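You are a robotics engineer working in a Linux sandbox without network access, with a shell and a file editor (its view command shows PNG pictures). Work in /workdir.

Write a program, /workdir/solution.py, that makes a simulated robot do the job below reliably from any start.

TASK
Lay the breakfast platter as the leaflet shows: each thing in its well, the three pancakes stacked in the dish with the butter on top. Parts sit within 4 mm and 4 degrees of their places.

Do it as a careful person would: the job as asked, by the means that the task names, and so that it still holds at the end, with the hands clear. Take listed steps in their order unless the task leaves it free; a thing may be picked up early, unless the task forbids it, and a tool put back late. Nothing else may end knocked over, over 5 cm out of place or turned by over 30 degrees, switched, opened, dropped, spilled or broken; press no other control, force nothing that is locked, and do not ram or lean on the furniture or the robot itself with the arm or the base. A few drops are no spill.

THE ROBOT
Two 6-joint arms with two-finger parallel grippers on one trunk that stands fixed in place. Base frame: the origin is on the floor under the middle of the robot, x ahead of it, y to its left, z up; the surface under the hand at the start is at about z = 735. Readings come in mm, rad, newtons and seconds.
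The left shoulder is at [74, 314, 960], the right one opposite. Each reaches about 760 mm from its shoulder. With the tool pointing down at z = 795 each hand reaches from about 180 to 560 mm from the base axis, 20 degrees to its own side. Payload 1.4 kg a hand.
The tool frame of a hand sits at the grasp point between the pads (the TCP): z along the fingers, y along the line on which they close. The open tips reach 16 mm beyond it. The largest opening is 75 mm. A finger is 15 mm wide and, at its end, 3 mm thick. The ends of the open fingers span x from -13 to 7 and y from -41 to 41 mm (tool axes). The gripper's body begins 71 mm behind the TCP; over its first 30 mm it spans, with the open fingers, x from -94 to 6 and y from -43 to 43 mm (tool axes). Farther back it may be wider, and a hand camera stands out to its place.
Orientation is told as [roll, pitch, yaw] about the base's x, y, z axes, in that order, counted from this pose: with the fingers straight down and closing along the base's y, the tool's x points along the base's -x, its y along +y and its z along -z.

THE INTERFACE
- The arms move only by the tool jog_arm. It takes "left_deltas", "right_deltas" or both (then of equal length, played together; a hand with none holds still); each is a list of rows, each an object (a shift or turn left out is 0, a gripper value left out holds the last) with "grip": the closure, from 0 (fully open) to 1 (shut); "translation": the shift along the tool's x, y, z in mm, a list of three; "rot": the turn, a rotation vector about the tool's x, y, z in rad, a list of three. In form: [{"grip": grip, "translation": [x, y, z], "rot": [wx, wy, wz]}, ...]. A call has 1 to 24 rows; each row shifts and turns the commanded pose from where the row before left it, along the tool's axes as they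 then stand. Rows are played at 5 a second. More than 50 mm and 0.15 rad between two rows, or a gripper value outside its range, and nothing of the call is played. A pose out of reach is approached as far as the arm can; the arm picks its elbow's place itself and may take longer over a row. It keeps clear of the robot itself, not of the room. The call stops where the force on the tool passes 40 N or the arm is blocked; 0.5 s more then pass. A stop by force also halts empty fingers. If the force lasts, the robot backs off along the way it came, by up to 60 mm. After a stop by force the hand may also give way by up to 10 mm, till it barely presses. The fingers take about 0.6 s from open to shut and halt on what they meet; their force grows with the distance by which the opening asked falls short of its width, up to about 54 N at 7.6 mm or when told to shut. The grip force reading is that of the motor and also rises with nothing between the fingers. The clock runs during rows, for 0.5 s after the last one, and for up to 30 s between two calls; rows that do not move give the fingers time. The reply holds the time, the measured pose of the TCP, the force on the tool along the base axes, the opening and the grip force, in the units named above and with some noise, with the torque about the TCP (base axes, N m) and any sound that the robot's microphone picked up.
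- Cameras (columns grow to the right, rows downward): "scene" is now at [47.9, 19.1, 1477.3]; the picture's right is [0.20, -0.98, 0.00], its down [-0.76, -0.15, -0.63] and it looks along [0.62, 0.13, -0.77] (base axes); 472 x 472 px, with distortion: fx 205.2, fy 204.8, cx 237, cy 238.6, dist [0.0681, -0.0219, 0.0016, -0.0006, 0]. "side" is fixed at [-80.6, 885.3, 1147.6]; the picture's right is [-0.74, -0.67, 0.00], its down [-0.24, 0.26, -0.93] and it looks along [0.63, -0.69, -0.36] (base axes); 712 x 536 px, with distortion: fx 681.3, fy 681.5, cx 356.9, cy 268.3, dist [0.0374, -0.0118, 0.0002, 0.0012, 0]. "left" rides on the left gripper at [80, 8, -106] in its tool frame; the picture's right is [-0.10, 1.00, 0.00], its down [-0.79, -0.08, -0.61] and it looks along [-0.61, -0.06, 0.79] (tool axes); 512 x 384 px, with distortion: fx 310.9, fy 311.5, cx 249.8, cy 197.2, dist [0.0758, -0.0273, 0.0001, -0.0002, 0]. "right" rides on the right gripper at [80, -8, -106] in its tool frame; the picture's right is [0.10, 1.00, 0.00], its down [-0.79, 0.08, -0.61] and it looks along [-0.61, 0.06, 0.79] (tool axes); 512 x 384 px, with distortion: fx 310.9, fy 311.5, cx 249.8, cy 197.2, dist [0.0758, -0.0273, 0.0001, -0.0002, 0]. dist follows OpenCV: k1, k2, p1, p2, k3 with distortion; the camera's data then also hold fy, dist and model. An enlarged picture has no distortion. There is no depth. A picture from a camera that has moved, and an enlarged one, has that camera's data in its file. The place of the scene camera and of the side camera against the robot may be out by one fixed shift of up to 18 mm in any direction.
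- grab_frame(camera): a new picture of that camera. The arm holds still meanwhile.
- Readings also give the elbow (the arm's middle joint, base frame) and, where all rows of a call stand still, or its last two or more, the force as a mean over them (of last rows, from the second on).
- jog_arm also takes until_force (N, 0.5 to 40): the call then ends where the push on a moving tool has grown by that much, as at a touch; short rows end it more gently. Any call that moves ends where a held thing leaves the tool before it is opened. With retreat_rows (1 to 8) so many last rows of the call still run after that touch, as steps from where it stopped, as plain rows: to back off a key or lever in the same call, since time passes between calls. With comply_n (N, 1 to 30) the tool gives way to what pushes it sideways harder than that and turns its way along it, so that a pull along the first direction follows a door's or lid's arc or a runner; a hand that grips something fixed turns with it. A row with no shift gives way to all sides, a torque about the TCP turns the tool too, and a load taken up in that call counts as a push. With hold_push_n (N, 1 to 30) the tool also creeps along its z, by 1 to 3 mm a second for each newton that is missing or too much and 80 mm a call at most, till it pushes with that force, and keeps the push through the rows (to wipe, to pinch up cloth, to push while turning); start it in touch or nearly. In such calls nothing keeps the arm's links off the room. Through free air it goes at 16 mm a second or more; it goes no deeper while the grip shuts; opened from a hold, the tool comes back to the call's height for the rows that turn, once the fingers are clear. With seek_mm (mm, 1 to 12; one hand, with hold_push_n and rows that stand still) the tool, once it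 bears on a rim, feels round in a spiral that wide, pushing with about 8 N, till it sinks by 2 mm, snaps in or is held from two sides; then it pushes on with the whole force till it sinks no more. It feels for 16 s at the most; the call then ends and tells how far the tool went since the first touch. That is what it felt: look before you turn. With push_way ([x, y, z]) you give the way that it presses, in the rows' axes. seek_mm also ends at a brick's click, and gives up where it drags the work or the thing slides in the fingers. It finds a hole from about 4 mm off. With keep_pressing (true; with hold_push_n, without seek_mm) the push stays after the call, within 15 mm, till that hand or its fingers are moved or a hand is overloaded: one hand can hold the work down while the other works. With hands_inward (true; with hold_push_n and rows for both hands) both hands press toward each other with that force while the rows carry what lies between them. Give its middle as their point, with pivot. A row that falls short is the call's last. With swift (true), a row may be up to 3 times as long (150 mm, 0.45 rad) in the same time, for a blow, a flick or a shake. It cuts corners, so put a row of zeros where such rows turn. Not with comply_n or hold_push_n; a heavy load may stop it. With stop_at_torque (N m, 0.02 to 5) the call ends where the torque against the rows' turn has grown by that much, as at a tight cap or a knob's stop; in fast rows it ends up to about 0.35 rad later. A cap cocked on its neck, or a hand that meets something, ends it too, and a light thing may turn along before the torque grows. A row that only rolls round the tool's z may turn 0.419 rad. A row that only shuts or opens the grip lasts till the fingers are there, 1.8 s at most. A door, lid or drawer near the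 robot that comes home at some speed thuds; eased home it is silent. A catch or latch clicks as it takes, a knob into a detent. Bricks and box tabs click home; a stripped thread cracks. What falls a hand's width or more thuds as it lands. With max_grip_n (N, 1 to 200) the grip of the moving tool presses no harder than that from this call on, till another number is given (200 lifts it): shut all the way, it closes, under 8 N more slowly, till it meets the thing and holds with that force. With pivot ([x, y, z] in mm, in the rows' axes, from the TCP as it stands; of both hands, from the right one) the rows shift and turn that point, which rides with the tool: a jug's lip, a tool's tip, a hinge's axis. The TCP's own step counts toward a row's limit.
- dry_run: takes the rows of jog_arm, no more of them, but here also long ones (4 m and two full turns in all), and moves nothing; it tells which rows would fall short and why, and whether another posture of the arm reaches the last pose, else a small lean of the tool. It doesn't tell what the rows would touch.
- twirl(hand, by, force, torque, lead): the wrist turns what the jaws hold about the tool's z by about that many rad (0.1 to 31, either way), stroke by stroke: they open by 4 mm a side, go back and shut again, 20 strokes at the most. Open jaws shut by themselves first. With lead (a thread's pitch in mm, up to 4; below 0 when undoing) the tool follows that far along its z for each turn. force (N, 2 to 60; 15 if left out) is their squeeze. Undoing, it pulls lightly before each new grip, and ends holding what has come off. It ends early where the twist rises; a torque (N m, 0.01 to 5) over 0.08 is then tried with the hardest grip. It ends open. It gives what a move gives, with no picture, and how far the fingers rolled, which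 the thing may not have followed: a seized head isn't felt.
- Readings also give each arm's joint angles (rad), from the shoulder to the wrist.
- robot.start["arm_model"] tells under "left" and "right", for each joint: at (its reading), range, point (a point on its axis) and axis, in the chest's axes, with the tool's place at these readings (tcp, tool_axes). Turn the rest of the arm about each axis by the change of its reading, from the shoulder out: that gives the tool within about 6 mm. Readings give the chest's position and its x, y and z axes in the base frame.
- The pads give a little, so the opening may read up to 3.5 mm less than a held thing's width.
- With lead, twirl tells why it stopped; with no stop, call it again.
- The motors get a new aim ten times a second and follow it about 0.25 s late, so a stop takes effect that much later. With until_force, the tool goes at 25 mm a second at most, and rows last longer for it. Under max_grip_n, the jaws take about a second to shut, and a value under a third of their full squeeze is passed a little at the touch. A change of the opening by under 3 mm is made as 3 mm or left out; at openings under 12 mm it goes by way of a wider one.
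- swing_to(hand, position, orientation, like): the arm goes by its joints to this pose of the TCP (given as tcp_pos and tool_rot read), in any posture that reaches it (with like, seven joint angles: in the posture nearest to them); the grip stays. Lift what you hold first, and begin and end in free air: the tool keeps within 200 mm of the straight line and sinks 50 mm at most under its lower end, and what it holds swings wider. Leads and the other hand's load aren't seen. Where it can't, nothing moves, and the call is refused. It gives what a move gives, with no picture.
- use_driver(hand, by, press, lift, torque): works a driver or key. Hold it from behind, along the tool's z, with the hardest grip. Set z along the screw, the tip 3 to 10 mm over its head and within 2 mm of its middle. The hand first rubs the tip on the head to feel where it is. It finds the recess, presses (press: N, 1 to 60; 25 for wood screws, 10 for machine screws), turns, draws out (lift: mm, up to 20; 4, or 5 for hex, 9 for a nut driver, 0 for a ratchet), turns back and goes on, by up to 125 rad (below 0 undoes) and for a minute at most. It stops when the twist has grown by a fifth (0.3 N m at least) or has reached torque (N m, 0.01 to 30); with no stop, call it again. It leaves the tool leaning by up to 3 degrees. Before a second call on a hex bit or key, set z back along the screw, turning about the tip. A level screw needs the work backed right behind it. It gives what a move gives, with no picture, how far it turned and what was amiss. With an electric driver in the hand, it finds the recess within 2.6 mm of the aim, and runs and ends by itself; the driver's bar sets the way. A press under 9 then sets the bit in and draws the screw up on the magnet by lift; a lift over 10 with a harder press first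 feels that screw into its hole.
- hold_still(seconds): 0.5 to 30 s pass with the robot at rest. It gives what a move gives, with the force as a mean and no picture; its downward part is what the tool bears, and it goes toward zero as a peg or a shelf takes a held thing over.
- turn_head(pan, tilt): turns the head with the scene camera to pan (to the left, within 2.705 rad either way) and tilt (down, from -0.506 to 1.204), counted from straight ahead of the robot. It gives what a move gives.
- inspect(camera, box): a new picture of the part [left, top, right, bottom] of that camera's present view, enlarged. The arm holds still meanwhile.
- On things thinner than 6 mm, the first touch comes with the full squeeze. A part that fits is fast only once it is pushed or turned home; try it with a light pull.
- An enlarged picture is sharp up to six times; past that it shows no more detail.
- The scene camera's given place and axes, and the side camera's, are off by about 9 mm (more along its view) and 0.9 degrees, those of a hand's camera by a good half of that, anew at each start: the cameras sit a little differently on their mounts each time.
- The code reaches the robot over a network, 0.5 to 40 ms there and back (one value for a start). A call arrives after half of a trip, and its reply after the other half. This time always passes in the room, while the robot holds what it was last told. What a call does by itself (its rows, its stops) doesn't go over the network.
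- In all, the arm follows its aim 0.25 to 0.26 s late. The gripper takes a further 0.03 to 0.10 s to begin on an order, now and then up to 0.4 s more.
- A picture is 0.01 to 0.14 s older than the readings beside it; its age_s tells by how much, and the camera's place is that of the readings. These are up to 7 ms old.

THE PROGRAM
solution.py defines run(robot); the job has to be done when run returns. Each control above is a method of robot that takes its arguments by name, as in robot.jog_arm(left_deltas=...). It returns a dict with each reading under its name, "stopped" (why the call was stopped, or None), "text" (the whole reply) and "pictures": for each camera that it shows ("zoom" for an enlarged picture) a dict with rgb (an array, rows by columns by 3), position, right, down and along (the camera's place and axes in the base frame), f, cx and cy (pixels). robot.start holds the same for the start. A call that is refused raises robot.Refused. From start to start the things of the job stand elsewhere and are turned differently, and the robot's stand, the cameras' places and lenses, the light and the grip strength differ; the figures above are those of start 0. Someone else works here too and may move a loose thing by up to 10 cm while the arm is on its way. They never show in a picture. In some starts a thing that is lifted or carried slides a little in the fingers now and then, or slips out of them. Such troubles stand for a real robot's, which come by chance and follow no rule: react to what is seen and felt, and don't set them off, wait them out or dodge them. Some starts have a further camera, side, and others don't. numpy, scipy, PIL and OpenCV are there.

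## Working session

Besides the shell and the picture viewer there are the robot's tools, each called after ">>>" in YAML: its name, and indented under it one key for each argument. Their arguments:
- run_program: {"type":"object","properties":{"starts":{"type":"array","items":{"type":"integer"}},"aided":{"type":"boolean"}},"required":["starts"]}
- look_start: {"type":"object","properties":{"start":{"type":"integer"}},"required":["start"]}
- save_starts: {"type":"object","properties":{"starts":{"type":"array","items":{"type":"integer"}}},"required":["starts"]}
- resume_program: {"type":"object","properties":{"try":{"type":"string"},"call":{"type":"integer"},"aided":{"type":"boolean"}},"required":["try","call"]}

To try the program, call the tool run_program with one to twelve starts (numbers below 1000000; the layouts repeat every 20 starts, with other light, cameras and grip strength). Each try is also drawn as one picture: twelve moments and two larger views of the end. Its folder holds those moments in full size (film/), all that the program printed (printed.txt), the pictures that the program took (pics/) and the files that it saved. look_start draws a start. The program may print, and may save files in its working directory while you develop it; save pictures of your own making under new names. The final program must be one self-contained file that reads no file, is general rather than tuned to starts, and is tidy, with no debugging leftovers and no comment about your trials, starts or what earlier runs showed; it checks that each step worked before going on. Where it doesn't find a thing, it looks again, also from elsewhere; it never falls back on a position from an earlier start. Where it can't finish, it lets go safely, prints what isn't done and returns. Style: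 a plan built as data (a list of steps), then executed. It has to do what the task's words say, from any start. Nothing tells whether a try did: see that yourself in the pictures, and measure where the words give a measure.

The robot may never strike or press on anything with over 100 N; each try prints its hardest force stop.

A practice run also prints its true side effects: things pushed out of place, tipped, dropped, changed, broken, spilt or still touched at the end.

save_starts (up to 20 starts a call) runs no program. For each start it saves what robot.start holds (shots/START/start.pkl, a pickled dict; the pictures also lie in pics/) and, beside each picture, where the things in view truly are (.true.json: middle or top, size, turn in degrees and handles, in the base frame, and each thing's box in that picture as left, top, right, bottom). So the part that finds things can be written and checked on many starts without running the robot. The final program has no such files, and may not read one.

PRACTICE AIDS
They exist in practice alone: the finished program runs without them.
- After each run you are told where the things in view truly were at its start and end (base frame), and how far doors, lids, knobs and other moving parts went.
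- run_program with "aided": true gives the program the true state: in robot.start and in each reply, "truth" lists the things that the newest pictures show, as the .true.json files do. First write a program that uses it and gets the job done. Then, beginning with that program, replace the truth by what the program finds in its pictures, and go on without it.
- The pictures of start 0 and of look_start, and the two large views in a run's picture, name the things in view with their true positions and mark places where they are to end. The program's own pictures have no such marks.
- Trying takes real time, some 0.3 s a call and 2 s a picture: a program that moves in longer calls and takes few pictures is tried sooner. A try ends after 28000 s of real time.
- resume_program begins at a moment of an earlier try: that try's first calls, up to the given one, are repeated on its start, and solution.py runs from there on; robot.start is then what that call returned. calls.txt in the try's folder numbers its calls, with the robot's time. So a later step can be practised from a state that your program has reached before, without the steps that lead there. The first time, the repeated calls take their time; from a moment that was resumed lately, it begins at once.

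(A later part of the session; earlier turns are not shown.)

```bash
cd /workdir/dev/src; cat d_vision.py e_platter.py
```

```text
# ---------------------------------------------------------------- pictures and outline fitting

TONE_AXES = np.array([[.3, .55, .15], [.7, -1.3, .6], [.5, .5, -1]], np.float32).T     # lightness, pinkness, yellowness
CONTRAST = np.array([1, 2, 1.8], np.float32)                                           # their weights in an edge


def sample(image, uv):
    flat = uv.astype(np.float32).reshape(len(uv), -1, 2)
    values = cv2.remap(image, flat[..., 0], flat[..., 1], cv2.INTER_LINEAR, borderMode=cv2.BORDER_REPLICATE)
    return values.reshape(uv.shape[:-1] + image.shape[2:])


class View:
    """A picture with its lens. `told` is the camera's pose as read, `pose` the best estimate of it."""

    def __init__(self, picture, camera):
        self.camera, self.rgb = camera, picture['rgb']
        self.focal = np.array([picture['f'], picture.get('fy', picture['f'])], float)
        self.centre = np.array([picture['cx'], picture['cy']], float)
        self.lens = np.array(picture['dist'], float) if picture.get('dist') is not None else None
        self.size = np.array(self.rgb.shape[1::-1])
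        u, _, vt = np.linalg.svd(np.stack([picture['right'], picture['down'], picture['along']], 1))
        self.told = self.pose = pose(u @ vt, picture['position'])
        self.slack = 1.         # how far the whole view may be off
        self.blockers = []      # triangles that hide what lies behind them
        self.taken = None       # pixels whose edges belong to something else
        log = np.log(cv2.GaussianBlur(self.rgb.astype(np.float32), (0, 0), .7) + 10)
        self.tone = log @ TONE_AXES

    def project(self, points):
        d = (points - self.pose[:3, 3]) @ self.pose[:3, :3]
        x = np.clip(d[..., :2] / np.maximum(d[..., 2:], 1e-3), -3, 3)
        if self.lens is not None:
            k1, k2, p1, p2 = self.lens[:4]
            a, b = x[..., 0], x[..., 1]
            r2 = np.minimum(a * a + b * b, 2.5)
            g = 1 + k1 * r2 + k2 * r2 * r2
            x = np.stack([a * g + 2 * p1 * a * b + p2 * (r2 + 2 * a * a), b * g + p1 * (r2 + 2 * b * b) + 2 * p2 * a * b], -1)
        return x * self.focal + self.centre

    def rays(self, uv):
        x = (np.asarray(uv, float) - self.centre) / self.focal
        if self.lens is not None:
            x = cv2.undistortPoints(x.reshape(-1, 1, 2), np.eye(3), self.lens).reshape(x.shape)
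        return np.concatenate([x, np.ones(x.shape[:-1] + (1,))], -1) @ self.pose[:3, :3].T

    def on_plane(self, uv, z):
        d = self.rays(uv)
        return self.pose[:3, 3] + d * (z - self.pose[2, 3]) / np.minimum(d[..., 2:], -1e-3)

    def mm_per_pixel(self, points):
        return np.maximum((points - self.pose[:3, 3]) @ self.pose[:3, 2], 20) / self.focal[0]

    def contains(self, uv, margin=3):
        return ((uv > margin) & (uv < self.size - 1 - margin)).all(-1)

    def sees(self, points, triangles=(), skin=1.):
        """Which points lie in the picture with no triangle in front of them."""
        eye = self.pose[:3, 3]
        seen = self.contains(self.project(points))
        d = (points - eye).astype(np.float32)
        reach = 1 - skin / np.linalg.norm(d, axis=1, keepdims=True)
        for corners in triangles:
            a, b, c = (corners - eye).astype(np.float32).transpose(1, 0, 2)
            ab, bc, ca = np.cross(a, b), np.cross(b, c), np.cross(c, a)
            volume = (a * bc).sum(1)
            front, todo = volume < 0, np.flatnonzero(seen)
            u, v, w = d[todo] @ ab[front].T, d[todo] @ bc[front].T, d[todo] @ ca[front].T
            seen[todo] = ~((u <= 0) & (v <= 0) & (w <= 0) & ((u + v + w) * reach[todo] < volume[front])).any(1)
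        return seen


def outline(shape, T, view, hiding=(), count=160):
    """Points on the shape's visible edges, their directions, and the share of all that is in sight."""
    eye = apply(inverse(T), view.pose[:3, 3])
    facing = (((eye - shape.vertices[shape.faces[:, 0]]) * shape.normals).sum(1) > 0)[shape.beside]
    chosen = np.flatnonzero((facing[:, 0] != facing[:, 1]) | (shape.creased & facing[:, 0]))
    a, b = shape.vertices[shape.edges[chosen]].transpose(1, 0, 2)
    length = np.linalg.norm(np.cross(b - a, unit(a - eye)), axis=1)
    run = np.cumsum(length)
    at = (np.arange(count) + .5) * run[-1] / count
    k = np.searchsorted(run, at)
    t = (run[k] - at) / length[k]
    points, along = apply(T, b[k] + t[:, None] * (a - b)[k]), unit((b - a)[k]) @ T[:3, :3].T
    inward = unit(np.cross(along, points - view.pose[:3, 3])) * np.where(facing[chosen[k], 0], 1, -1)[:, None]
    own = [apply(T, shape.vertices)[shape.faces]]
    seen = view.sees(points + .1 * inward, own, 2.5) | view.sees(points - .1 * inward, own, 2.5)
    in_picture = view.contains(view.project(points))
    whole = seen.sum() + .8 * (~in_picture).sum()
    seen[seen] = view.sees(points[seen], hiding)
    outline.last = (shape.edges[chosen[k]][seen], t[seen])
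    return points[seen], along[seen], seen.sum() / max(whole, 1)


def find_edges(view, points, along, reach, darker=None):
    """Search across each model edge for the picture's edge, within about `reach` mm.

    Returns the direction of the search, how far the edge lies that way, and its clearness from 0 to 1.
    With `darker`, only an edge counts that is darker toward that side.
    """
    across = unit(np.cross(along, points - view.pose[:3, 3]))
    if darker is not None:
        across *= -np.sign((across * darker).sum(1, keepdims=True))
    uv = view.project(points)
    step = view.project(points + .1 * across) - uv
    scale = np.linalg.norm(step, axis=1) / .1 + 1e-6
    tangent = unit(view.project(points + .1 * along) - uv)
    span = np.maximum(reach * scale, 1.5)
    pitch = np.maximum(span / 12, .5)
    s = np.arange(-16, 17) * pitch[:, None]
    line = uv[:, None] + s[..., None] * unit(step)[:, None]
    profile = sum(sample(view.tone, line + k * tangent[:, None]) for k in (-1.5, 0, 1.5)) / 3
    change, s = profile[:, 2:] - profile[:, :-2], s[:, 1:-1]
    strength = change[..., 0] if darker is not None else np.linalg.norm(change * CONTRAST, axis=-1)
    peak = np.pad((strength[:, 1:-1] >= strength[:, :-2]) & (strength[:, 1:-1] > strength[:, 2:]), ((0, 0), (1, 1)))
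    merit = peak * np.sqrt(np.maximum(strength, 0)) * np.exp(-.5 * (s / span[:, None]) ** 2)
    i, k = np.arange(len(uv)), np.clip(merit.argmax(1), 1, s.shape[1] - 2)
    a, b, c = strength[i, k - 1], strength[i, k], strength[i, k + 1]
    offset = s[i, k] + pitch * np.clip(.5 * (a - c) / np.minimum(a - 2 * b + c, -1e-6), -1, 1)
    uv = uv + offset[:, None] * unit(step)
    clear = np.clip((b - .012) / .04, 0, 1) * (merit.max(1) > 0) * view.contains(uv)
    if view.taken is not None and darker is None:
        clear *= sample(view.taken, uv) == 0
    return across, offset / scale, clear


@dataclass
class Fit:
    pose: np.ndarray
    information: np.ndarray     # inverse covariance of a twist about the pose's origin
    match: list                 # for each view, the share of the edges in sight that were found
    sight: list                 # for each view, the share of the edges that are in sight
    closeness: float            # 1 if every edge lies exactly on the picture's
    grade: float = 0.           # of a thing: outline and colours together, 0 to 1
    merit: float = 0.           # the same, with credit for closeness


def fit_edges(T, views, edges_of, reaches, prior=None):
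    """Move T until the model's edges lie on those of the pictures.

    edges_of(T, view) gives (points, directions, share in sight, darker side);
    prior(T) gives weighted rows (A, b) of further equations A x = b for the twist x.
    """
    shifts = np.zeros((len(views), 3))
    for reach in reaches:
        about, terms, sight = T[:3, 3], [], []
        for view, shift in zip(views, shifts):
            points, along, share, darker = edges_of(shifted(T, shift), view)
            sight.append(share)
            if len(points) < 6:
                terms.append((np.zeros((1, 6)), np.zeros(1), np.zeros(1), np.ones(1)))
                continue
            across, offset, clear = find_edges(view, points, along, reach, darker)
            J = np.c_[across, np.cross(points - shift - about, across)]
            terms.append((J, offset + across @ shift, clear, view.mm_per_pixel(points)))
        A, b = prior(T) if prior else (np.zeros((0, 6)), np.zeros(0))
        x = np.zeros(6)
        for softness in (1, .5, .3, .3):
            H, g, parts = A.T @ A + np.diag([.003] * 3 + [4.] * 3), A.T @ b, []
            for view, shift, (J, offset, clear, pixel) in zip(views, shifts, terms):
                miss = (offset - J @ x - J[:, :3] @ shift) / (softness * reach + .3 * pixel)
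                weighted = J.T * (clear / (1 + miss ** 2) ** 2 / (.3 + .1 * reach + pixel) ** 2)
                Hv, gv = weighted @ J, weighted @ offset
                K = np.linalg.inv(Hv[:3, :3] + np.eye(3) / view.slack ** 2 * (len(views) > 1 or prior is not None or 1e6))
                H, g = H + Hv - Hv[:, :3] @ K @ Hv[:3], g + gv - Hv[:, :3] @ K @ gv[:3]
                parts.append((K, Hv, gv))
            x = np.linalg.solve(H, g)
            shifts = np.array([K @ (gv[:3] - Hv[:3] @ x) for K, Hv, gv in parts])
        T = twisted(T, x, about)
    misses = [(np.abs(offset - J @ x - J[:, :3] @ shift) / (.45 + .7 * pixel), clear)
              for shift, (J, offset, clear, pixel) in zip(shifts, terms)]
    closeness = np.mean([np.mean(clear / (1 + 16 * miss ** 2)) for miss, clear in misses])
    return Fit(T, H, [np.mean(clear * (miss < 1)) for miss, clear in misses], sight, closeness)


def pull_toward(T, goal, mm, rad):
    """Equations that keep T near a goal."""
    weights = np.repeat([1 / mm, 1 / rad], 3)
    return np.diag(weights), weights * twist_between(T, goal, T[:3, 3])


# ---------------------------------------------------------------- the platter

TABLE, BOARD_TOP, PLATTER_TOP, WELL_DEPTH = 735., 743., 750., 5.
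PLATTER_HALF, BOARD_HALF = np.array([115., 180.]), np.array([165., 120.])
ROUND_WELLS = {'dish': (-40, 0, 56), 'pot': (74, 40, 24), 'cruet': (74, -42, 22),
               'egg cup': (62, -135, 21), 'cup': (-62, -140, 25)}                                  # x, y, radius
SLOTS = {'napkin': (-20, 146, 67, 14), 'fork': (-28, 93, 78, 11.5), 'spoon': (-28, -88, 78, 11.5)}  # x, y, half sizes


def rectangle_edges(x, y, a, b, corner, step=7):
    """Points along a rectangle's sides, and the outward normals there."""
    u, v = (np.linspace(corner - half, half - corner, max(3, int(2 * (half - corner) / step))) for half in (a, b))
    rows = [(x + t, y + s * b, 0, s) for t in u for s in (-1, 1)] + [(x + s * a, y + t, s, 0) for t in v for s in (-1, 1)]
    return np.array(rows, float)


def platter_edges():
    """The edges of the platter's top, and the direction of the darker side of each."""
    rows = [rectangle_edges(0, 0, *PLATTER_HALF, 22, 10)]
    rows += [rectangle_edges(*slot, 4) * (1, 1, -1, -1) for slot in SLOTS.values()]
    for x, y, r in ROUND_WELLS.values():
        a = around(int(r * 1.2))
        rows.append(np.c_[x + r * np.cos(a), y + r * np.sin(a), -np.cos(a), -np.sin(a)])
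    rows = np.vstack(rows)
    return np.insert(rows[:, :2], 2, 0, axis=1), np.insert(rows[:, 2:], 2, 0, axis=1)


PLATTER_EDGES = platter_edges()


def wooden(tone):
    return (tone[..., 1] > -.14) & (tone[..., 2] > .24)


def plan_view(view, image, z, centre, half, step):
    """The picture laid out on a level plane: rows along x, columns along y. Also tells which cells it covers."""
    x, y = (c + np.arange(-h, h + 1e-6, step) for c, h in zip(centre, half))
    points = np.stack(np.broadcast_arrays(x[:, None], y, z), -1)
    uv = view.project(points)
    return sample(image, uv), view.contains(uv), points


def search_platter(view, guess, spread, twist):
    """The level pose, within `spread` mm and `twist` rad of the guess, at which the platter's edges show best."""
    step, size = 2., 230
    tone, covered, _ = plan_view(view, view.tone, guess[2, 3], guess[:2, 3], (size + spread,) * 2, step)
    usable = cv2.erode((wooden(tone) & covered).astype(np.uint8), np.ones((3, 3)))
    slope = np.stack(np.gradient(tone[..., 0]), -1) * usable[..., None]
    steep = np.linalg.norm(slope, axis=-1, keepdims=True)
    slope = cv2.GaussianBlur(slope * np.clip((steep - .015) / .04, 0, 1) / (steep + 1e-6), (0, 0), 1.3)
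    best = (-np.inf,)
    for yaw in heading(guess) + np.arange(-twist, twist + 1e-6, 1.5 * DEG):
        points, darker = (p @ rot_z(yaw).T for p in PLATTER_EDGES)
        cells = np.round((points[:, :2] + size) / step).astype(int)
        template = np.zeros((int(2 * size / step) + 1,) * 2 + (2,), np.float32)
        template[cells[:, 0], cells[:, 1]] = -darker[:, :2]
        _, score, _, (j, i) = cv2.minMaxLoc(cv2.matchTemplate(slope.astype(np.float32), template, cv2.TM_CCORR))
        if score > best[0]:
            best = (score, pose(rot_z(yaw), guess[:3, 3] + (i * step - spread, j * step - spread, 0)))
    return best[1]


def fit_platter(view, T, reaches, hiding=(), prior=None):
    def edges_of(T, view):
        points, darker = apply(T, PLATTER_EDGES[0]), PLATTER_EDGES[1] @ T[:3, :3].T
        seen = view.sees(points, hiding)
        for side in (-2.5, 2.5):
            seen &= wooden(sample(view.tone, view.project(points + side * darker)))
        return points[seen], np.cross(darker[seen], T[:3, 2]), seen.mean(), darker[seen]
    return fit_edges(T, [view], edges_of, reaches, prior)


def mosaic(tiles):
    """One large view from enlarged pictures that were all taken from the same place."""
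    first = tiles[0]
    R = aligning(first.told[:3, 2], unit(sum(tile.rays(tile.size / 2) for tile in tiles))) @ first.told[:3, :3]
    corners = np.vstack([tile.rays(np.array([(0, 0), (1, 0), (0, 1), (1, 1)]) * tile.size) for tile in tiles]) @ R
    focal = min(tile.focal[0] for tile in tiles)
    corners = corners[:, :2] / corners[:, 2:] * focal
    low, size = corners.min(0), np.ptp(corners, axis=0).astype(int)
    grid = np.dstack(np.meshgrid(np.arange(size[0]) + low[0], np.arange(size[1]) + low[1], [focal]))
    points = (first.told[:3, 3] + grid @ R.T).astype(np.float32)
    total, weight = np.zeros(grid.shape, np.float32), np.full(grid.shape[:2] + (1,), 1e-6, np.float32)
    for tile in tiles:
        uv = tile.project(points)
        inside = np.clip(np.minimum(uv, tile.size - 1 - uv).min(-1, keepdims=True), 0, 20)
        total, weight = total + inside * sample(tile.rgb, uv), weight + inside
    return View(dict(rgb=total / weight, f=focal, cx=-low[0], cy=-low[1], position=first.told[:3, 3],
                     right=R[:, 0], down=R[:, 1], along=R[:, 2]), first.camera)
```

```bash
cd /workdir/dev/src; cat f_kinematics.py g_world.py
```

```text
# ---------------------------------------------------------------- the arms' geometry and its errors

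SIDES = {'left': 1., 'right': -1.}
JOINT_RANGE = np.array([[-2.583, -1.536, .035, -1.536, .035, -2.059], [3.019, 2.059, 3.054, 1.536, 3.107, 2.059]])
WRIST_TO_TCP = np.array([44, 0, 166.3])
UPPER_ARM, FOREARM = 264., np.hypot(245, 60)


def shoulder(hand):
    return np.array([60., 300 * SIDES[hand], 960])


def chain(hand, q):
    """The tool's pose, a point on each joint's axis, and each axis."""
    s = SIDES[hand]
    points, axes, R = [shoulder(hand)], [-s * UP], rot_z(-s * q[0])
    for offset, axis, joint in (((20, 0, 0), (0, 1, 0), rot_y(q[1])),
                                ((0, 0, 264), (0, 1, 0), rot_y(q[2] - np.pi / 2)),
                                ((245, 0, 60), (0, 1, 0), rot_y(q[3])),
                                ((74, 0, 0), (0, 0, s), rot_z(s * (q[4] - np.pi / 2))),
                                ((0, 0, 0), (-s, 0, 0), rot_x(-s * q[5]))):
        points.append(points[-1] + R @ offset)
        axes.append(R @ axis)
        R = R @ joint
    R = R @ rot_y(np.pi / 2)
    return pose(R, points[-1] + R @ WRIST_TO_TCP), np.array(points), np.array(axes)


def forward(hand, q):
    return chain(hand, q)[0]


def joints_for(hand, T):
    """Joint angles for any array of tool poses, and the reach that is left in mm."""
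    s, R = SIDES[hand], T[..., :3, :3]
    w = T[..., :3, 3] - R @ WRIST_TO_TCP - shoulder(hand)
    azimuth = np.arctan2(w[..., 1], w[..., 0])
    c, n = np.cos(azimuth)[..., None], np.sin(azimuth)[..., None]
    radial, lateral = c * R[..., 0, :] + n * R[..., 1, :], c * R[..., 1, :] - n * R[..., 0, :]
    pitch = np.pi / 2 + wrap(np.arctan2(-R[..., 2, 2], radial[..., 2]) - np.pi / 2)
    u, v = np.hypot(w[..., 0], w[..., 1]) - 20 - 74 * np.cos(pitch), w[..., 2] + 74 * np.sin(pitch)
    d = np.hypot(u, v)
    lift = np.arctan2(u, v) - np.arccos(np.clip((UPPER_ARM ** 2 + d ** 2 - FOREARM ** 2) / (2 * UPPER_ARM * d), -1, 1))
    elbow = np.arccos(np.clip((d ** 2 - UPPER_ARM ** 2 - FOREARM ** 2) / (2 * UPPER_ARM * FOREARM), -1, 1)) + np.arctan2(60, 245)
    q = np.stack([-s * azimuth, lift, elbow, pitch - lift - elbow + np.pi / 2,
                  s * np.arcsin(np.clip(lateral[..., 2], -1, 1)) + np.pi / 2,
                  -s * np.arctan2(lateral[..., 0], lateral[..., 1])], -1)
    return q, UPPER_ARM + FOREARM - d


def gravity_torque(hand, q):
    T, P, axes = chain(hand, q)
    centres = np.array([(P[1] + P[2]) / 2, (P[2] + P[3]) / 2, (P[3] + P[4]) / 2,
                        P[4] + T[:3, :3] @ (0, 0, 15), P[4] + T[:3, :3] @ (10, 0, 70)])
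    weights = 9.81e-3 * np.array([1.4, 1., .45, .4, .6])
    moments = np.array([weights[max(j - 1, 0):] @ (centres[max(j - 1, 0):] - P[j]) for j in range(6)])
    return (np.cross(moments, -UP) * axes).sum(1)


class ArmModel:
    """Where a hand and its camera truly are, given the motors' readings; learnt from pictures of the platter.

    The parameters are, six each: the base's pose, the camera's mounting, and for each joint
    its zero, its give under load and its play.
    """
    UNITS = np.array([[1, 1, 1, DEG, DEG, DEG]] * 2 + [[DEG] * 6] * 3)
    EXPECTED = UNITS * [[0, 0, 0, 0, -.7, 0], [0] * 6, [0] * 6, [0, .055, .03, .5, .55, .05], [-.19, -.075, -.03, -.04, -.09, -.085]]
    SPREAD = UNITS * [[25, 25, 25, .4, .5, 1.5], [3.5, 3, 6, .45, .45, .45], [.6, .7, .7, 2, 2, 2], [.01, .03, .06, .35, .35, .3], [.05] * 6]

    def __init__(self, hand, mount):
        self.hand, self.told_mount, self.values, self.sightings = hand, mount, self.EXPECTED.copy(), []

    def base(self, values=None):
        return twisted(np.eye(4), (self.values if values is None else values)[0], shoulder(self.hand))

    def mount(self, values=None):
        x = (self.values if values is None else values)[1]
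        return self.told_mount @ pose(turn(x[3:]), x[:3])

    def bend(self, q, drive, values=None):
        zero, give, play = (self.values if values is None else values)[2:]
        return zero + give * gravity_torque(self.hand, q) + play * np.tanh(drive / .004)

    def tool(self, q, drive, values=None):
        """The tool's true pose at joint readings q, with the motors aiming `drive` beyond them."""
        return self.base(values) @ forward(self.hand, q + self.bend(q, drive, values))

    def readings_for(self, T, drive=0.):
        """The joint readings at which the tool truly has the pose T."""
        true = q = joints_for(self.hand, inverse(self.base()) @ T)[0]
        for _ in range(2):
            q = true - self.bend(q, drive)
        return q

    def learn(self, q, drive, camera, information):
        """Take in one measured pose of the camera, with its information about a twist at the camera."""
        covariance = np.linalg.inv(information) + np.diag([.35] * 3 + [.07 * DEG] * 3) ** 2
        self.sightings.append((q, drive, camera, np.linalg.cholesky(np.linalg.inv(covariance)).T))

        def misses(z):
            values = self.EXPECTED + self.SPREAD * z.reshape(5, 6)
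            return np.array([weight @ twist_between(seen, self.tool(q, drive, values) @ self.mount(values), seen[:3, 3])
                             for q, drive, seen, weight in self.sightings])
        z = ((self.values - self.EXPECTED) / self.SPREAD).ravel()
        now = misses(z)
        J, trust = np.stack([(misses(z + 1e-3 * e) - now) / 1e-3 for e in np.eye(30)], -1), np.ones(len(now))
        for _ in range(4):
            A = (J * trust[:, None, None]).reshape(-1, 30)
            z = z - np.linalg.solve(A.T @ A + np.eye(30), A.T @ (now * trust[:, None]).ravel() + z)
            now = misses(z)
            trust = 1 / np.sqrt(1 + (now ** 2).sum(1) / 60)
        self.values = self.EXPECTED + self.SPREAD * z.reshape(5, 6)
        self.misses = now


# ---------------------------------------------------------------- the table and what lies on it

CELL = 2.
GRID_CENTRE, GRID_HALF = np.array([480., 0.]), np.array([420., 860.])
GRID = np.dstack(np.meshgrid(*(c + np.arange(-h, h + 1, CELL) for c, h in zip(GRID_CENTRE, GRID_HALF)), indexing='ij'))
RING_ON_BOARD = (120, -88, 7)


def cells(points):
    """Flat indices into a height map."""
    ij = np.clip(((points[..., :2] - GRID[0, 0]) / CELL + .5).astype(np.int32), 0, np.array(GRID.shape[:2], np.int32) - 1)
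    return ij[..., 0] * GRID.shape[1] + ij[..., 1]


def disc(radius):
    n = int(round(radius / CELL))
    return (np.hypot(*np.mgrid[-n:n + 1, -n:n + 1]) <= n + .3).astype(np.uint8)


def grid_in(T):
    return (GRID - T[:2, 3]) @ rot_z(heading(T))[:2, :2]


def raise_to(heights, points):
    np.maximum.at(heights.reshape(-1), cells(points), points[:, 2])


def likeness(tone, colour):
    """How well tones, taken against the wood's, agree with a colour: 0 to 1."""
    mean, spread = np.array(COLOURS[colour], np.float32)
    return 1 / (1 + (((tone - mean) / spread) ** 2).sum(-1) / 6) ** 3


@dataclass(eq=False)
class Thing:
    kind: str
    pose: np.ndarray = None     # None while it is lost or in a hand
    placed: bool = False

    @property
    def shape(self):
        return SHAPES[self.kind]

    def triangles(self):
        return apply(self.pose, self.shape.vertices)[self.shape.faces]

    def points(self):
        return apply(self.pose, np.vstack([self.shape.points, self.shape.vertices]))


class World:
    """Everything seen so far, in a frame in which the platter is level."""

    def __init__(self, platter):
        self.platter, self.boards, self.fixtures, self.things = platter, [], [], []
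        self.wood = {}                                                  # the wood's tone in each camera
        self.leaflet = np.zeros(GRID.shape[:2], np.float32)             # heights
        self.clutter = np.zeros(GRID.shape[:2], bool)                   # where something unknown may stand
        self.level()

    def level(self):
        """Rebuild the height map of the table, the boards and the platter."""
        ground = np.full(GRID.shape[:2], TABLE, np.float32)
        for board in self.boards:
            ground[(np.abs(grid_in(board)) < BOARD_HALF).all(-1)] = BOARD_TOP
        local = grid_in(self.platter)
        ground[(np.abs(local) < PLATTER_HALF).all(-1)] = PLATTER_TOP
        for x, y, r in ROUND_WELLS.values():
            ground[np.linalg.norm(local - (x, y), axis=-1) < r] = PLATTER_TOP - WELL_DEPTH
        for x, y, a, b in SLOTS.values():
            ground[(np.abs(local - (x, y)) < (a, b)).all(-1)] = PLATTER_TOP - WELL_DEPTH
        for fixture in self.fixtures:
            raise_to(ground, fixture.points())
        self.ground = ground

    def others(self, thing=None):
        return [other for other in self.things if other is not thing and other.pose is not None]

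    def heights(self, without=None):
        heights = self.ground.copy()
        for other in self.others(without):
            raise_to(heights, other.points())
        return cv2.morphologyEx(heights, cv2.MORPH_CLOSE, np.ones((2, 2), np.uint8))

    def hiding(self, view, centre, radius, without=None):
        """The triangles of whatever may stand between a camera and a ball."""
        eye = view.pose[:3, 3]
        way = unit(centre - eye)
        near = [other for other in self.others(without)
                if np.linalg.norm(np.cross(other.pose[:3, 3] - eye, way)) < radius + other.shape.radius]
        return view.blockers + [other.triangles() for other in near]

    def tones(self, view, uv=None):
        return (view.tone if uv is None else sample(view.tone, uv)) - self.wood[view.camera]

    def take_wood(self, view, T):
        spots = apply(T, np.insert(np.mgrid[-100:101:8, -165:166:8].reshape(2, -1).T, 2, 0, axis=1).astype(float))
        uv = view.project(spots)
        tone = sample(view.tone, uv)
        self.wood[view.camera] = np.median(tone[view.contains(uv) & wooden(tone)], 0)

    def find_boards(self, view):
        tone, covered, _ = plan_view(view, self.tones(view), BOARD_TOP, GRID_CENTRE, GRID_HALF, CELL)
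        evidence = (likeness(tone, 'green') - likeness(tone, 'wood')) * covered
        self.boards = []
        for side in (1, -1):
            best, n = (0,), 105
            for yaw in np.arange(-12, 12.1, 1.) * DEG:
                local = np.mgrid[-n:n + 1, -n:n + 1].transpose(1, 2, 0) * CELL @ rot_z(yaw)[:2, :2]
                beyond = (np.abs(local) - BOARD_HALF).max(-1)
                template = (np.clip(-beyond, -1, 1) * (beyond < 16)).astype(np.float32)
                score = cv2.filter2D(evidence, -1, template) * (side * grid_in(self.platter)[..., 1] > 200) if yaw == 0 or True else 0
                if score.max() > best[0]:
                    best = (score.max(), pose(rot_z(yaw), (*GRID.reshape(-1, 2)[score.argmax()], BOARD_TOP)))
            if best[0] > 4000:
                self.boards.append(best[1])
                if side > 0:
                    self.fixtures = [Thing('ring', best[1] @ pose(p=RING_ON_BOARD))]
        self.level()

    def find_leaflet(self, view):
        """The leaflet leans back from its lower edge, which is where paper begins behind the platter."""
        tone, covered, points = plan_view(view, self.tones(view), TABLE, self.platter[:2, 3] + (290, 0), (170, 340), CELL)
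        paper = ((tone[..., 1] > -.08) & (tone[..., 2] < -.26) & covered).astype(np.uint8)
        paper = cv2.morphologyEx(paper, cv2.MORPH_OPEN, np.ones((2, 9), np.uint8))
        front = points[paper.argmax(0), np.arange(paper.shape[1]), :2][paper.any(0)]
        best = (60, None)
        for yaw in np.arange(-30, 30.1, .5) * DEG:
            local = front @ rot_z(yaw)[:2, :2]
            agree = np.abs(local[:, :1] - local[:, 0]) < 2.5
            row = agree[agree.sum(1).argmax()] if len(front) else agree
            if row.sum() > best[0]:
                best = (row.sum(), pose(rot_z(yaw), (*front[row].mean(0), TABLE)))
        edge = best[1] if best[1] is not None else self.platter @ pose(p=(170, 0, 0))
        local = grid_in(edge)
        within = (local[..., 0] > -2) & (np.abs(local[..., 1]) < 240)
        self.leaflet = np.where(within, TABLE + np.minimum(8 + 1.5 * local[..., 0], 270), 0).astype(np.float32)
        self.leaflet_edge = edge

    def find_clutter(self, view):
        """Mark sharp outlines that belong to nothing known."""
        tone, covered, _ = plan_view(view, self.tones(view), TABLE, GRID_CENTRE, GRID_HALF, CELL)
        steep = np.linalg.norm(np.stack(np.gradient(tone, axis=(0, 1)), -1) * CONTRAST[:, None], axis=-2)
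        odd = ((steep * (.6, 1)).max(-1) > .07) | (likeness(tone, 'wood') < .03) | ~covered
        known = (self.ground > TABLE).astype(np.uint8)
        for thing in self.others():
            known.reshape(-1)[cells(view.on_plane(view.project(thing.points()), TABLE))] = 1
        odd &= (cv2.dilate(known, disc(18)) == 0) & (GRID[..., 0] > 260) & (self.leaflet == 0)
        self.clutter = cv2.morphologyEx(odd.astype(np.uint8), cv2.MORPH_CLOSE, disc(10)) > 0

    # -- measuring things

    def resting(self, thing):
        """A prior that makes a thing touch what is under it, and lie flat where that is flat."""
        heights = self.heights(thing)
        floor, bumps = cv2.erode(heights, disc(2)).reshape(-1), cv2.dilate(heights, disc(2)).reshape(-1)

        def prior(T):
            points = apply(T, thing.shape.points)
            under = cells(points)
            gap = (points[:, 2] - floor[under]).min()
            up = T[2, :3]
            faces = np.vstack([np.eye(3), -np.eye(3)]) if thing.kind in BOXES else np.array([UP, -UP, unit(up * (1, 1, 0))])
            lean = np.cross(T[:3, :3] @ faces[(faces @ up).argmax()], UP)
            flat = bumps[under].max() - floor[under].min() < 1 and np.linalg.norm(lean) < .35
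            stiff = 0 if thing.kind == 'egg' else 1 / DEG if flat else .2 / DEG if thing.kind in RIVALS else .04 / DEG
            return np.diag([0, 0, 1 / 1.2, stiff, stiff, 0]), np.r_[0, 0, -gap / 1.2, stiff * lean]
        return prior

    def mark_wells(self, view):
        """Keep the wells' rims from being taken for the outlines of things."""
        view.taken = np.zeros(view.rgb.shape[:2], np.uint8)
        for x, y, r in ROUND_WELLS.values():
            a = around(60)
            rim = apply(self.platter, np.c_[x + r * np.cos(a), y + r * np.sin(a), 0 * a])
            uv = view.project(rim)
            if view.contains(uv, -200).all():
                width = int(2 + 1.2 / view.mm_per_pixel(rim).mean())
                cv2.polylines(view.taken, [np.round(uv).astype(np.int32)], True, 1, width)

    def fit(self, thing, T, views, reaches, prior, shape=None):
        """Fit a thing's outline; the result also has `grade`, 0 to 1, for outline and colours together."""
        shape = shape or thing.shape
        hiding = {view: self.hiding(view, T[:3, 3], shape.radius, thing) for view in views}
        fit = fit_edges(T, views, lambda T, view: (*outline(shape, T, view, hiding[view]), None), reaches, prior)
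        points, colours = apply(fit.pose, shape.points[:400]), shape.colours[shape.point_face[:400]]
        grades = []
        for view, match in zip(views, fit.match):
            seen = view.sees(points, hiding[view] + [apply(fit.pose, shape.vertices)[shape.faces]])
            tone = self.tones(view, view.project(points))
            likes = [likeness(tone[seen & (colours == c)], c) for c in set(colours)]
            weights = [min(len(like), 12) for like in likes]
            colour = sum(w * like.mean() for w, like in zip(weights, likes) if w) / max(sum(weights), 1)
            grades.append(match * min(1., colour / .5)); fit.colour = colour; fit.per = {c: l.mean() for c, l in zip(set(colours), likes) if len(l) > 3}
        fit.grade = float(np.dot(grades, fit.sight) / max(sum(fit.sight), .3))
        fit.merit = fit.grade + .5 * fit.closeness
        return fit

    def unexplained(self, view, without=None):
        """The pixels that show the table's working area, less the things known there."""
        mask = np.zeros(view.rgb.shape[:2], np.uint8)
        edge = np.linspace(-1, 1, 30)
        rim = np.vstack([np.c_[edge, 0 * edge - 1], np.c_[0 * edge + 1, edge], np.c_[-edge, 0 * edge + 1], np.c_[0 * edge - 1, -edge]])
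        small = np.dstack(np.meshgrid(*(np.arange(0, n, 4.) for n in view.size)))
        spots = view.on_plane(small, PLATTER_TOP + 5)
        local = np.abs(apply(inverse(self.platter), spots) - (35, 0, 0))
        inside = (local[..., 0] < 300) & (local[..., 1] < 640) & (self.leaflet.reshape(-1)[cells(spots)] < TABLE + 50)
        mask = cv2.resize(inside.astype(np.uint8), tuple(view.size), interpolation=cv2.INTER_NEAREST)
        for other in self.others(without):
            uv = view.project(apply(other.pose, other.shape.vertices))
            if view.contains(uv).any():
                cv2.fillConvexPoly(mask, cv2.convexHull(uv.astype(np.int32)), 0)
        return mask

    def candidates(self, thing, view, near=None, count=7):
        """Spots on the table where the picture suggests this thing."""
        like = likeness(self.tones(view), LOOKS[thing.kind][0]) * self.unexplained(view, thing)
        z = BOARD_TOP + min(thing.shape.height / 2, 20)
        score, covered, points = plan_view(view, like, z, GRID_CENTRE, GRID_HALF, 2 * CELL)
        blur = {'dish': 28, 'lid': 4, 'butter': 6, 'fork': 8, 'spoon': 8}.get(thing.kind, 11)
        score = cv2.GaussianBlur(score * covered, (0, 0), blur / (2 * CELL))
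        if near is not None:
            score *= np.linalg.norm(points[..., :2] - near[:2], axis=-1) < 160
        if thing.kind == 'egg':
            score[score < .3] = 0
            score[score > 0] *= roundness(view, points[score > 0], 23)
        peaks = np.flatnonzero((score == cv2.dilate(score, disc(8))) & (score > .2 * score.max()) & (score > .02))
        return points.reshape(-1, 3)[peaks[np.argsort(-score.reshape(-1)[peaks])[:count]]]

    def guesses(self, thing, view, spot, attitudes, count=3):
        """The poses near a spot at which the thing's colours and outline roughly agree with the picture."""
        shape, eye = thing.shape, view.pose[:3, 3]
        floor = cv2.erode(self.heights(thing), disc(6)).reshape(-1)
        frame = aligning(UP, unit(spot - eye))
        play, distance = int(6 + shape.radius / 4) * 2, np.linalg.norm(spot - eye)
        n = int(shape.radius * 1.6 + play)
        patch = spot + np.insert(np.mgrid[-n:n + 1, -n:n + 1].transpose(1, 2, 0), 2, 0, axis=-1) @ frame.T
        tone = self.tones(view, view.project(patch))
        slope_a, slope_b = np.gradient(tone * CONTRAST, axis=(0, 1))
        energy = (slope_a ** 2 + slope_b ** 2).sum(-1)
        doubled = np.dstack([(slope_a ** 2 - slope_b ** 2).sum(-1), 2 * (slope_a * slope_b).sum(-1)]) / (energy + .002)[..., None]
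        doubled = cv2.GaussianBlur(doubled, (0, 0), 1.5).reshape(-1, 2)
        names = sorted(set(shape.colours))
        likes = np.array([cv2.GaussianBlur(likeness(tone, c), (0, 0), 1).ravel() for c in names])
        steps = np.mgrid[-play:play + 1:2, -play:play + 1:2].reshape(2, -1).T
        own, colours = shape.points[:260], shape.colours[shape.point_face[:260]]

        def to_patch(points):
            d = (points - eye) @ frame
            return d[:, :2] / d[:, 2:] * distance

        def indices(points):
            ij = np.clip(np.round(to_patch(points)).astype(int) + n + steps[:, None], 0, 2 * n)
            return ij[..., 0] * (2 * n + 1) + ij[..., 1]

        def settle(T, through):
            """T slid along a camera ray until it rests."""
            for _ in range(2):
                points = apply(T, own)
                T = shifted(T, -through / through[2] * (points[:, 2] - floor[cells(points)]).min())
            return T

        found = []
        for R in attitudes:
            key = own[(colours == LOOKS[thing.kind][0]) & (shape.normals[shape.point_face[:260]] @ R.T @ frame[:, 2] < 0)]
            T = settle(pose(R, spot - R @ (key.mean(0) if len(key) else np.zeros(3))), frame[:, 2])
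            seen = view.sees(apply(T, own), [apply(T, shape.vertices)[shape.faces]])
            points, along, _ = outline(shape, T, view, count=70)
            if seen.sum() < 10 or len(points) < 10:
                continue
            angle = 2 * np.arctan2(*(to_patch(points + along) - to_patch(points)).T[::-1])
            edge = -(doubled[indices(points)] * np.c_[np.cos(angle), np.sin(angle)]).sum(-1).mean(1)
            score = 2 * edge + likes[np.searchsorted(names, colours[seen]), indices(apply(T, own[seen]))].mean(1)
            step = frame[:, :2] @ steps[score.argmax()] * np.linalg.norm(T[:3, 3] - eye) / distance
            found.append((score.max(), settle(shifted(T, step), frame[:, 2])))
        return [T for _, T in sorted(found, key=lambda pair: -pair[0])[:count]]

    def search(self, thing, view, near=None):
        """The best fit of a lost thing anywhere in a picture, or near a point; None if there is none."""
        best, prior, reaches = None, self.resting(thing), (4, 3, 2, 1.5, 1)
        self.mark_wells(view)
        spots = self.candidates(thing, view, near)
        for attitudes in LOOKS[thing.kind][1:]:
            for spot in spots:
                for T in self.guesses(thing, view, spot, attitudes):
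                    fit = self.fit(thing, T, [view], reaches, prior)
                    if thing.kind in RIVALS and fit.grade > .4:
                        if self.fit(thing, fit.pose, [view], reaches[2:], prior, SHAPES[RIVALS[thing.kind]]).grade > fit.grade:
                            continue
                    if best is None or fit.grade > best.grade:
                        best = fit
                if best and best.grade > SURE:
                    break
            if best and best.grade > LIKELY:
                break
        view.taken = None
        return best and self.best_lookalike(thing, best.pose, [view], prior)

    def best_lookalike(self, thing, T, views, prior):
        fits = [self.fit(thing, T @ pose(R), views, (2.5, 1.5), prior) for R in FLAT + LOOKALIKES.get(thing.kind, [])]
        fits = [self.fit(thing, fit.pose, views, (2, 1.5, 1, 1), prior) for fit in sorted(fits, key=lambda fit: -fit.merit)[:3]]
        return max(fits, key=lambda fit: fit.merit)


RIVALS = {'fork': 'spoon', 'spoon': 'fork'}
SURE, LIKELY = .88, .75


def roundness(view, centres, radius):
    """How much of the outline of a ball at each of these centres shows in the picture."""
    scale = 1 / np.median(view.mm_per_pixel(centres)) if len(centres) else 1
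    slope_v, slope_u = np.gradient(view.tone * CONTRAST, axis=(0, 1))
    energy = (slope_u ** 2 + slope_v ** 2).sum(-1)
    doubled = np.dstack([(slope_u ** 2 - slope_v ** 2).sum(-1), 2 * (slope_u * slope_v).sum(-1)]) / (energy + .0008 / scale ** 2)[..., None]
    doubled = cv2.GaussianBlur(doubled, (0, 0), 2 * scale)
    way = unit(centres - view.pose[:3, 3])
    first = unit(np.cross(way, (0, 1, 0)))
    a = around(24)[:, None]
    uv = view.project(centres[:, None] + radius * (np.cos(a) * first[:, None] + np.sin(a) * np.cross(way, first)[:, None]))
    out = unit(uv - uv.mean(1, keepdims=True))
    weights = np.stack([out[..., 0] ** 2 - out[..., 1] ** 2, 2 * out[..., 0] * out[..., 1]], -1)
    parts = [(sample(doubled, uv[i:i + 30000]) * weights[i:i + 30000]).sum(-1).mean(1) for i in range(0, len(uv), 30000)]
    return np.maximum(np.concatenate(parts + [[]]), 0)
```

```bash
cd /workdir/dev; cat data.py dset.py t7.py r7.sh t4.py; cat vis.py
```

```text
import pickle,glob,numpy as np
from truth import SHORT
RUN={int(d.split('start')[1])%20:d for d in glob.glob('/workdir/runs/00[789]_start*')}
def log(k): return pickle.load(open(RUN[k]+'/log.pkl','rb'))
def truth(L):
    out=[]
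    for t in L[-1]['truth']:
        t=dict(t,short=SHORT.get(t['name'],t['name']))
        if not any(o['name']==t['name'] and np.linalg.norm(np.subtract(o['centre'],t['centre']))<8 for o in out): out.append(t)
    return out
from sol import *
from data import *
from vis import *
import time
np.set_printoptions(precision=2,suppress=True,linewidth=190)
def read(r,h): return pose(Rotation.from_euler('xyz',r[h+'_tool_rot']).as_matrix()@DOWN,r[h+'_tcp_pos'])
CAL=pickle.load(open('/workdir/dev/cal20.pkl','rb')); MODELS=pickle.load(open('/workdir/dev/models20.pkl','rb'))
def layout(k):
    """mosaic view, and list of (kind, truth, scene zoom, hand frame, hand zoom)"""
    L=log(k); S=CAL[k]['scene']; M=mosaic([View(l['pics']['zoom'],'scene') for l in L if l['tag']=='tile']); M.pose=S@M.told; M.slack=1.5
    things=[dict(t,kind=t['short'].replace('eggcup','egg cup'),views={}) for t in truth(L) if t['short'].replace('eggcup','egg cup') in SHAPES]
    for i,l in enumerate(L[:-1]):
        if l['name']=='jog_arm': r=l['r']
        if l['tag'] not in SHORT: continue
        c=l['k']['camera']; v=View(list(l['pics'].values())[0],c)
        if c=='scene': v.pose=S@v.told; v.slack=1.5
        else:
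            q=joints_for(c,read(r,c))[0]; dr=joints_for(c,l['C'][c])[0]-q
            if np.abs(dr).max()>.1: continue
            m=MODELS[k,c]; v.tool=m.tool(q,dr); v.pose=v.tool@m.mount(); v.slack=2
        cand=[t for t in things if t['name']==l['tag']]
        key='scene' if c=='scene' else 'hand' if l['name']=='grab_frame' else 'zoom'
        if key=='hand': t=min(cand,key=lambda t:np.linalg.norm((np.array(t['centre'])-v.tool[:3,3])[:2]+v.tool[:2,0]*-25))
        elif key=='scene': t=min(cand,key=lambda t:np.linalg.norm(v.project(np.array(t['centre']))-v.size/2))
        t['views'][key]=v
    return M,things,L
def draw(view,shape,T,crop=1.25,w=300,hiding=(),img=None):
    im=np.clip(view.rgb,0,255).astype(np.uint8) if img is None else img
    c=view.project(T[:3,3]); r=shape.radius*crop/view.mm_per_pixel(T[:3,3]); s=w/(2*r)
    A=np.array([[s,0,w/2-s*c[0]],[0,s,w/2-s*c[1]]]); im=cv2.warpAffine(im,A,(w,w),flags=cv2.INTER_CUBIC)
    p=outline(shape,T,view,hiding,int(w*.5))[0]
    for u in view.project(p)@A[:,:2].T+A[:,2]: cv2.circle(im,(int(round(u[0]*16)),int(round(u[1]*16))),6,(0,255,255),-1,cv2.LINE_AA,4)
    return im
from dset import *
import sys
KINDS=['dish','cup','napkin','pot','lid','egg cup','pancake','pancake','pancake','butter','spoon','fork','cruet','egg']
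for k in map(int,sys.argv[1:]):
    M,things,L=layout(k); t0=time.time()
    W=World(CAL[k]['P']); W.take_wood(M,W.platter); W.find_boards(M); W.find_leaflet(M); t1=time.time()
    W.things=[Thing(c) for c in KINDS]; out=[]; bad=[]
    for th in W.things:
        t2=time.time(); f=W.search(th,M)
        if f is None: out.append(f'{th.kind}:NONE'); continue
        c=f.pose[:3,3]+(10*f.pose[:3,0] if th.kind=='cup' else 0)
        t=min([t for t in things if t['kind']==th.kind],key=lambda t:np.linalg.norm(c-t['centre']),default=None)
        e=np.linalg.norm(c-t['centre']) if t else -1; tl=np.degrees(np.arccos(np.clip(f.pose[2,2],-1,1)))
        if th.kind=='napkin': tl=abs(tl-90)
        dt=tl-t['tilt'] if t else 0
        out.append(f"{th.kind[:5]} {f.grade:.2f}"+(f" **e={e:.0f},t={dt:.0f}**" if e>5 or e<0 or abs(dt)>8 else ''))
        if e>5 or abs(dt)>8 or f.grade<.7: bad.append((draw(M,th.shape,f.pose,1.6,240),f'{k} {th.kind} {f.grade:.2f} e{e:.0f} t{dt:.0f}'))
        if f.grade>.5: th.pose=f.pose
    W.find_clutter(M)
    print(k,'%.1f %.1f'%(t1-t0,time.time()-t1),' '.join(o if '*' in o else o[-2:] for o in out),flush=True)
    pickle.dump(bad,open(f'/tmp/bad{k}.pkl','wb'))
    pickle.dump(W,open(f'/tmp/W{k}.pkl','wb'))
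cd /workdir/dev; cat src/*.py > sol.py; export OMP_NUM_THREADS=1 OPENBLAS_NUM_THREADS=1; (python t7.py 0 1 2 3 4 5 6 7 8 9 > /tmp/a.txt 2>&1 & python t7.py 10 11 12 13 14 15 16 17 18 19 > /tmp/b.txt 2>&1; wait); cat /tmp/a.txt /tmp/b.txt
python -c "
from dset import *
B=[b for k in range(20) for b in pickle.load(open(f'/tmp/bad{k}.pkl','rb'))][:32]
sheet([b[0] for b in B],8,'bad',labels=[b[1] for b in B])"
from sol import *
from data import *
from vis import *
import time
np.set_printoptions(precision=2,suppress=True,linewidth=190)
def read(r,h): return pose(Rotation.from_euler('xyz',r[h+'_tool_rot']).as_matrix()@DOWN,r[h+'_tcp_pos'])
def cam_info(view,f,P):
    cam=P@inverse(f.pose)@view.pose
    d=view.pose[:3,3]-f.pose[:3,3]; S=np.eye(6); S[:3,3:]=np.cross(np.eye(3),d)   # twist at camera -> twist at platter
    return cam,S.T@f.information@S
C=pickle.load(open('cal20.pkl','rb')); vals=[]; models={}; E=[]
for k in range(20):
    L=log(k); P=C[k]['P']; st=L[-1]['start']
    for h in SIDES:
        m=ArmModel(h,inverse(read(st,h))@View(st['pictures'][h],h).told); ls=[dict(l,r=L[i-1]['r']) for i,l in enumerate(L) if l['tag']=='cal' and l['k']['camera']==h]; errs=[]; t0=time.time()
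        todo=list(ls)
        for n in range(12):
            if not todo: break
            l=todo.pop(0); v=View(l['pics'][h],h); q=joints_for(h,read(l['r'],h))[0]; dr=joints_for(h,l['C'][h])[0]-q
            if np.abs(dr).max()>.1: continue
            v.pose=m.tool(q,dr)@m.mount()
            T=search_platter(v,P,60,9*DEG); g=fit_platter(v,T,(8,6,5,4,3,2,1.5,1,.7))
            if g.match[0]<.75: todo.append(l); continue
            e=twist_between(P,g.pose,P[:3,3]); errs.append(np.linalg.norm(e[:3]))
            if len(m.sightings)>=6: E.append(np.r_[e[:3],e[3:]/DEG])
            m.learn(q,dr,*cam_info(v,g,P))
        print(k,h,np.array(errs).round(1),np.sqrt((m.misses**2).mean()).round(2),round(time.time()-t0,1))
        u=m.values/DEG; u[:2,:3]=m.values[:2,:3]; vals.append(u); models[k,h]=m
vals=np.array(vals); print(vals[::2].mean(0)); print(vals[1::2].mean(0)); print(vals.std(0)); print(np.sqrt(np.mean(np.square(E),0)))
pickle.dump(models,open('models20.pkl','wb'))
import cv2,numpy as np
def sheet(ims,cols,name,w=None,labels=None):
    out=[]
    for i,im in enumerate(ims):
        im=np.ascontiguousarray(im)
        if w: im=cv2.resize(im,(w,int(im.shape[0]*w/im.shape[1])),interpolation=cv2.INTER_AREA if w<im.shape[1] else cv2.INTER_CUBIC)
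        if labels is not None: cv2.putText(im,str(labels[i]),(4,16),0,.5,(255,255,0),1,cv2.LINE_AA)
        out.append(im)
    H=max(i.shape[0] for i in out); W=max(i.shape[1] for i in out)
    rows=-(-len(out)//cols); S=np.zeros((rows*H,cols*W,3),np.uint8)
    for i,im in enumerate(out): S[i//cols*H:i//cols*H+im.shape[0],i%cols*W:i%cols*W+im.shape[1]]=im
    cv2.imwrite('/workdir/pics/'+name+'.png',S[...,::-1])
```

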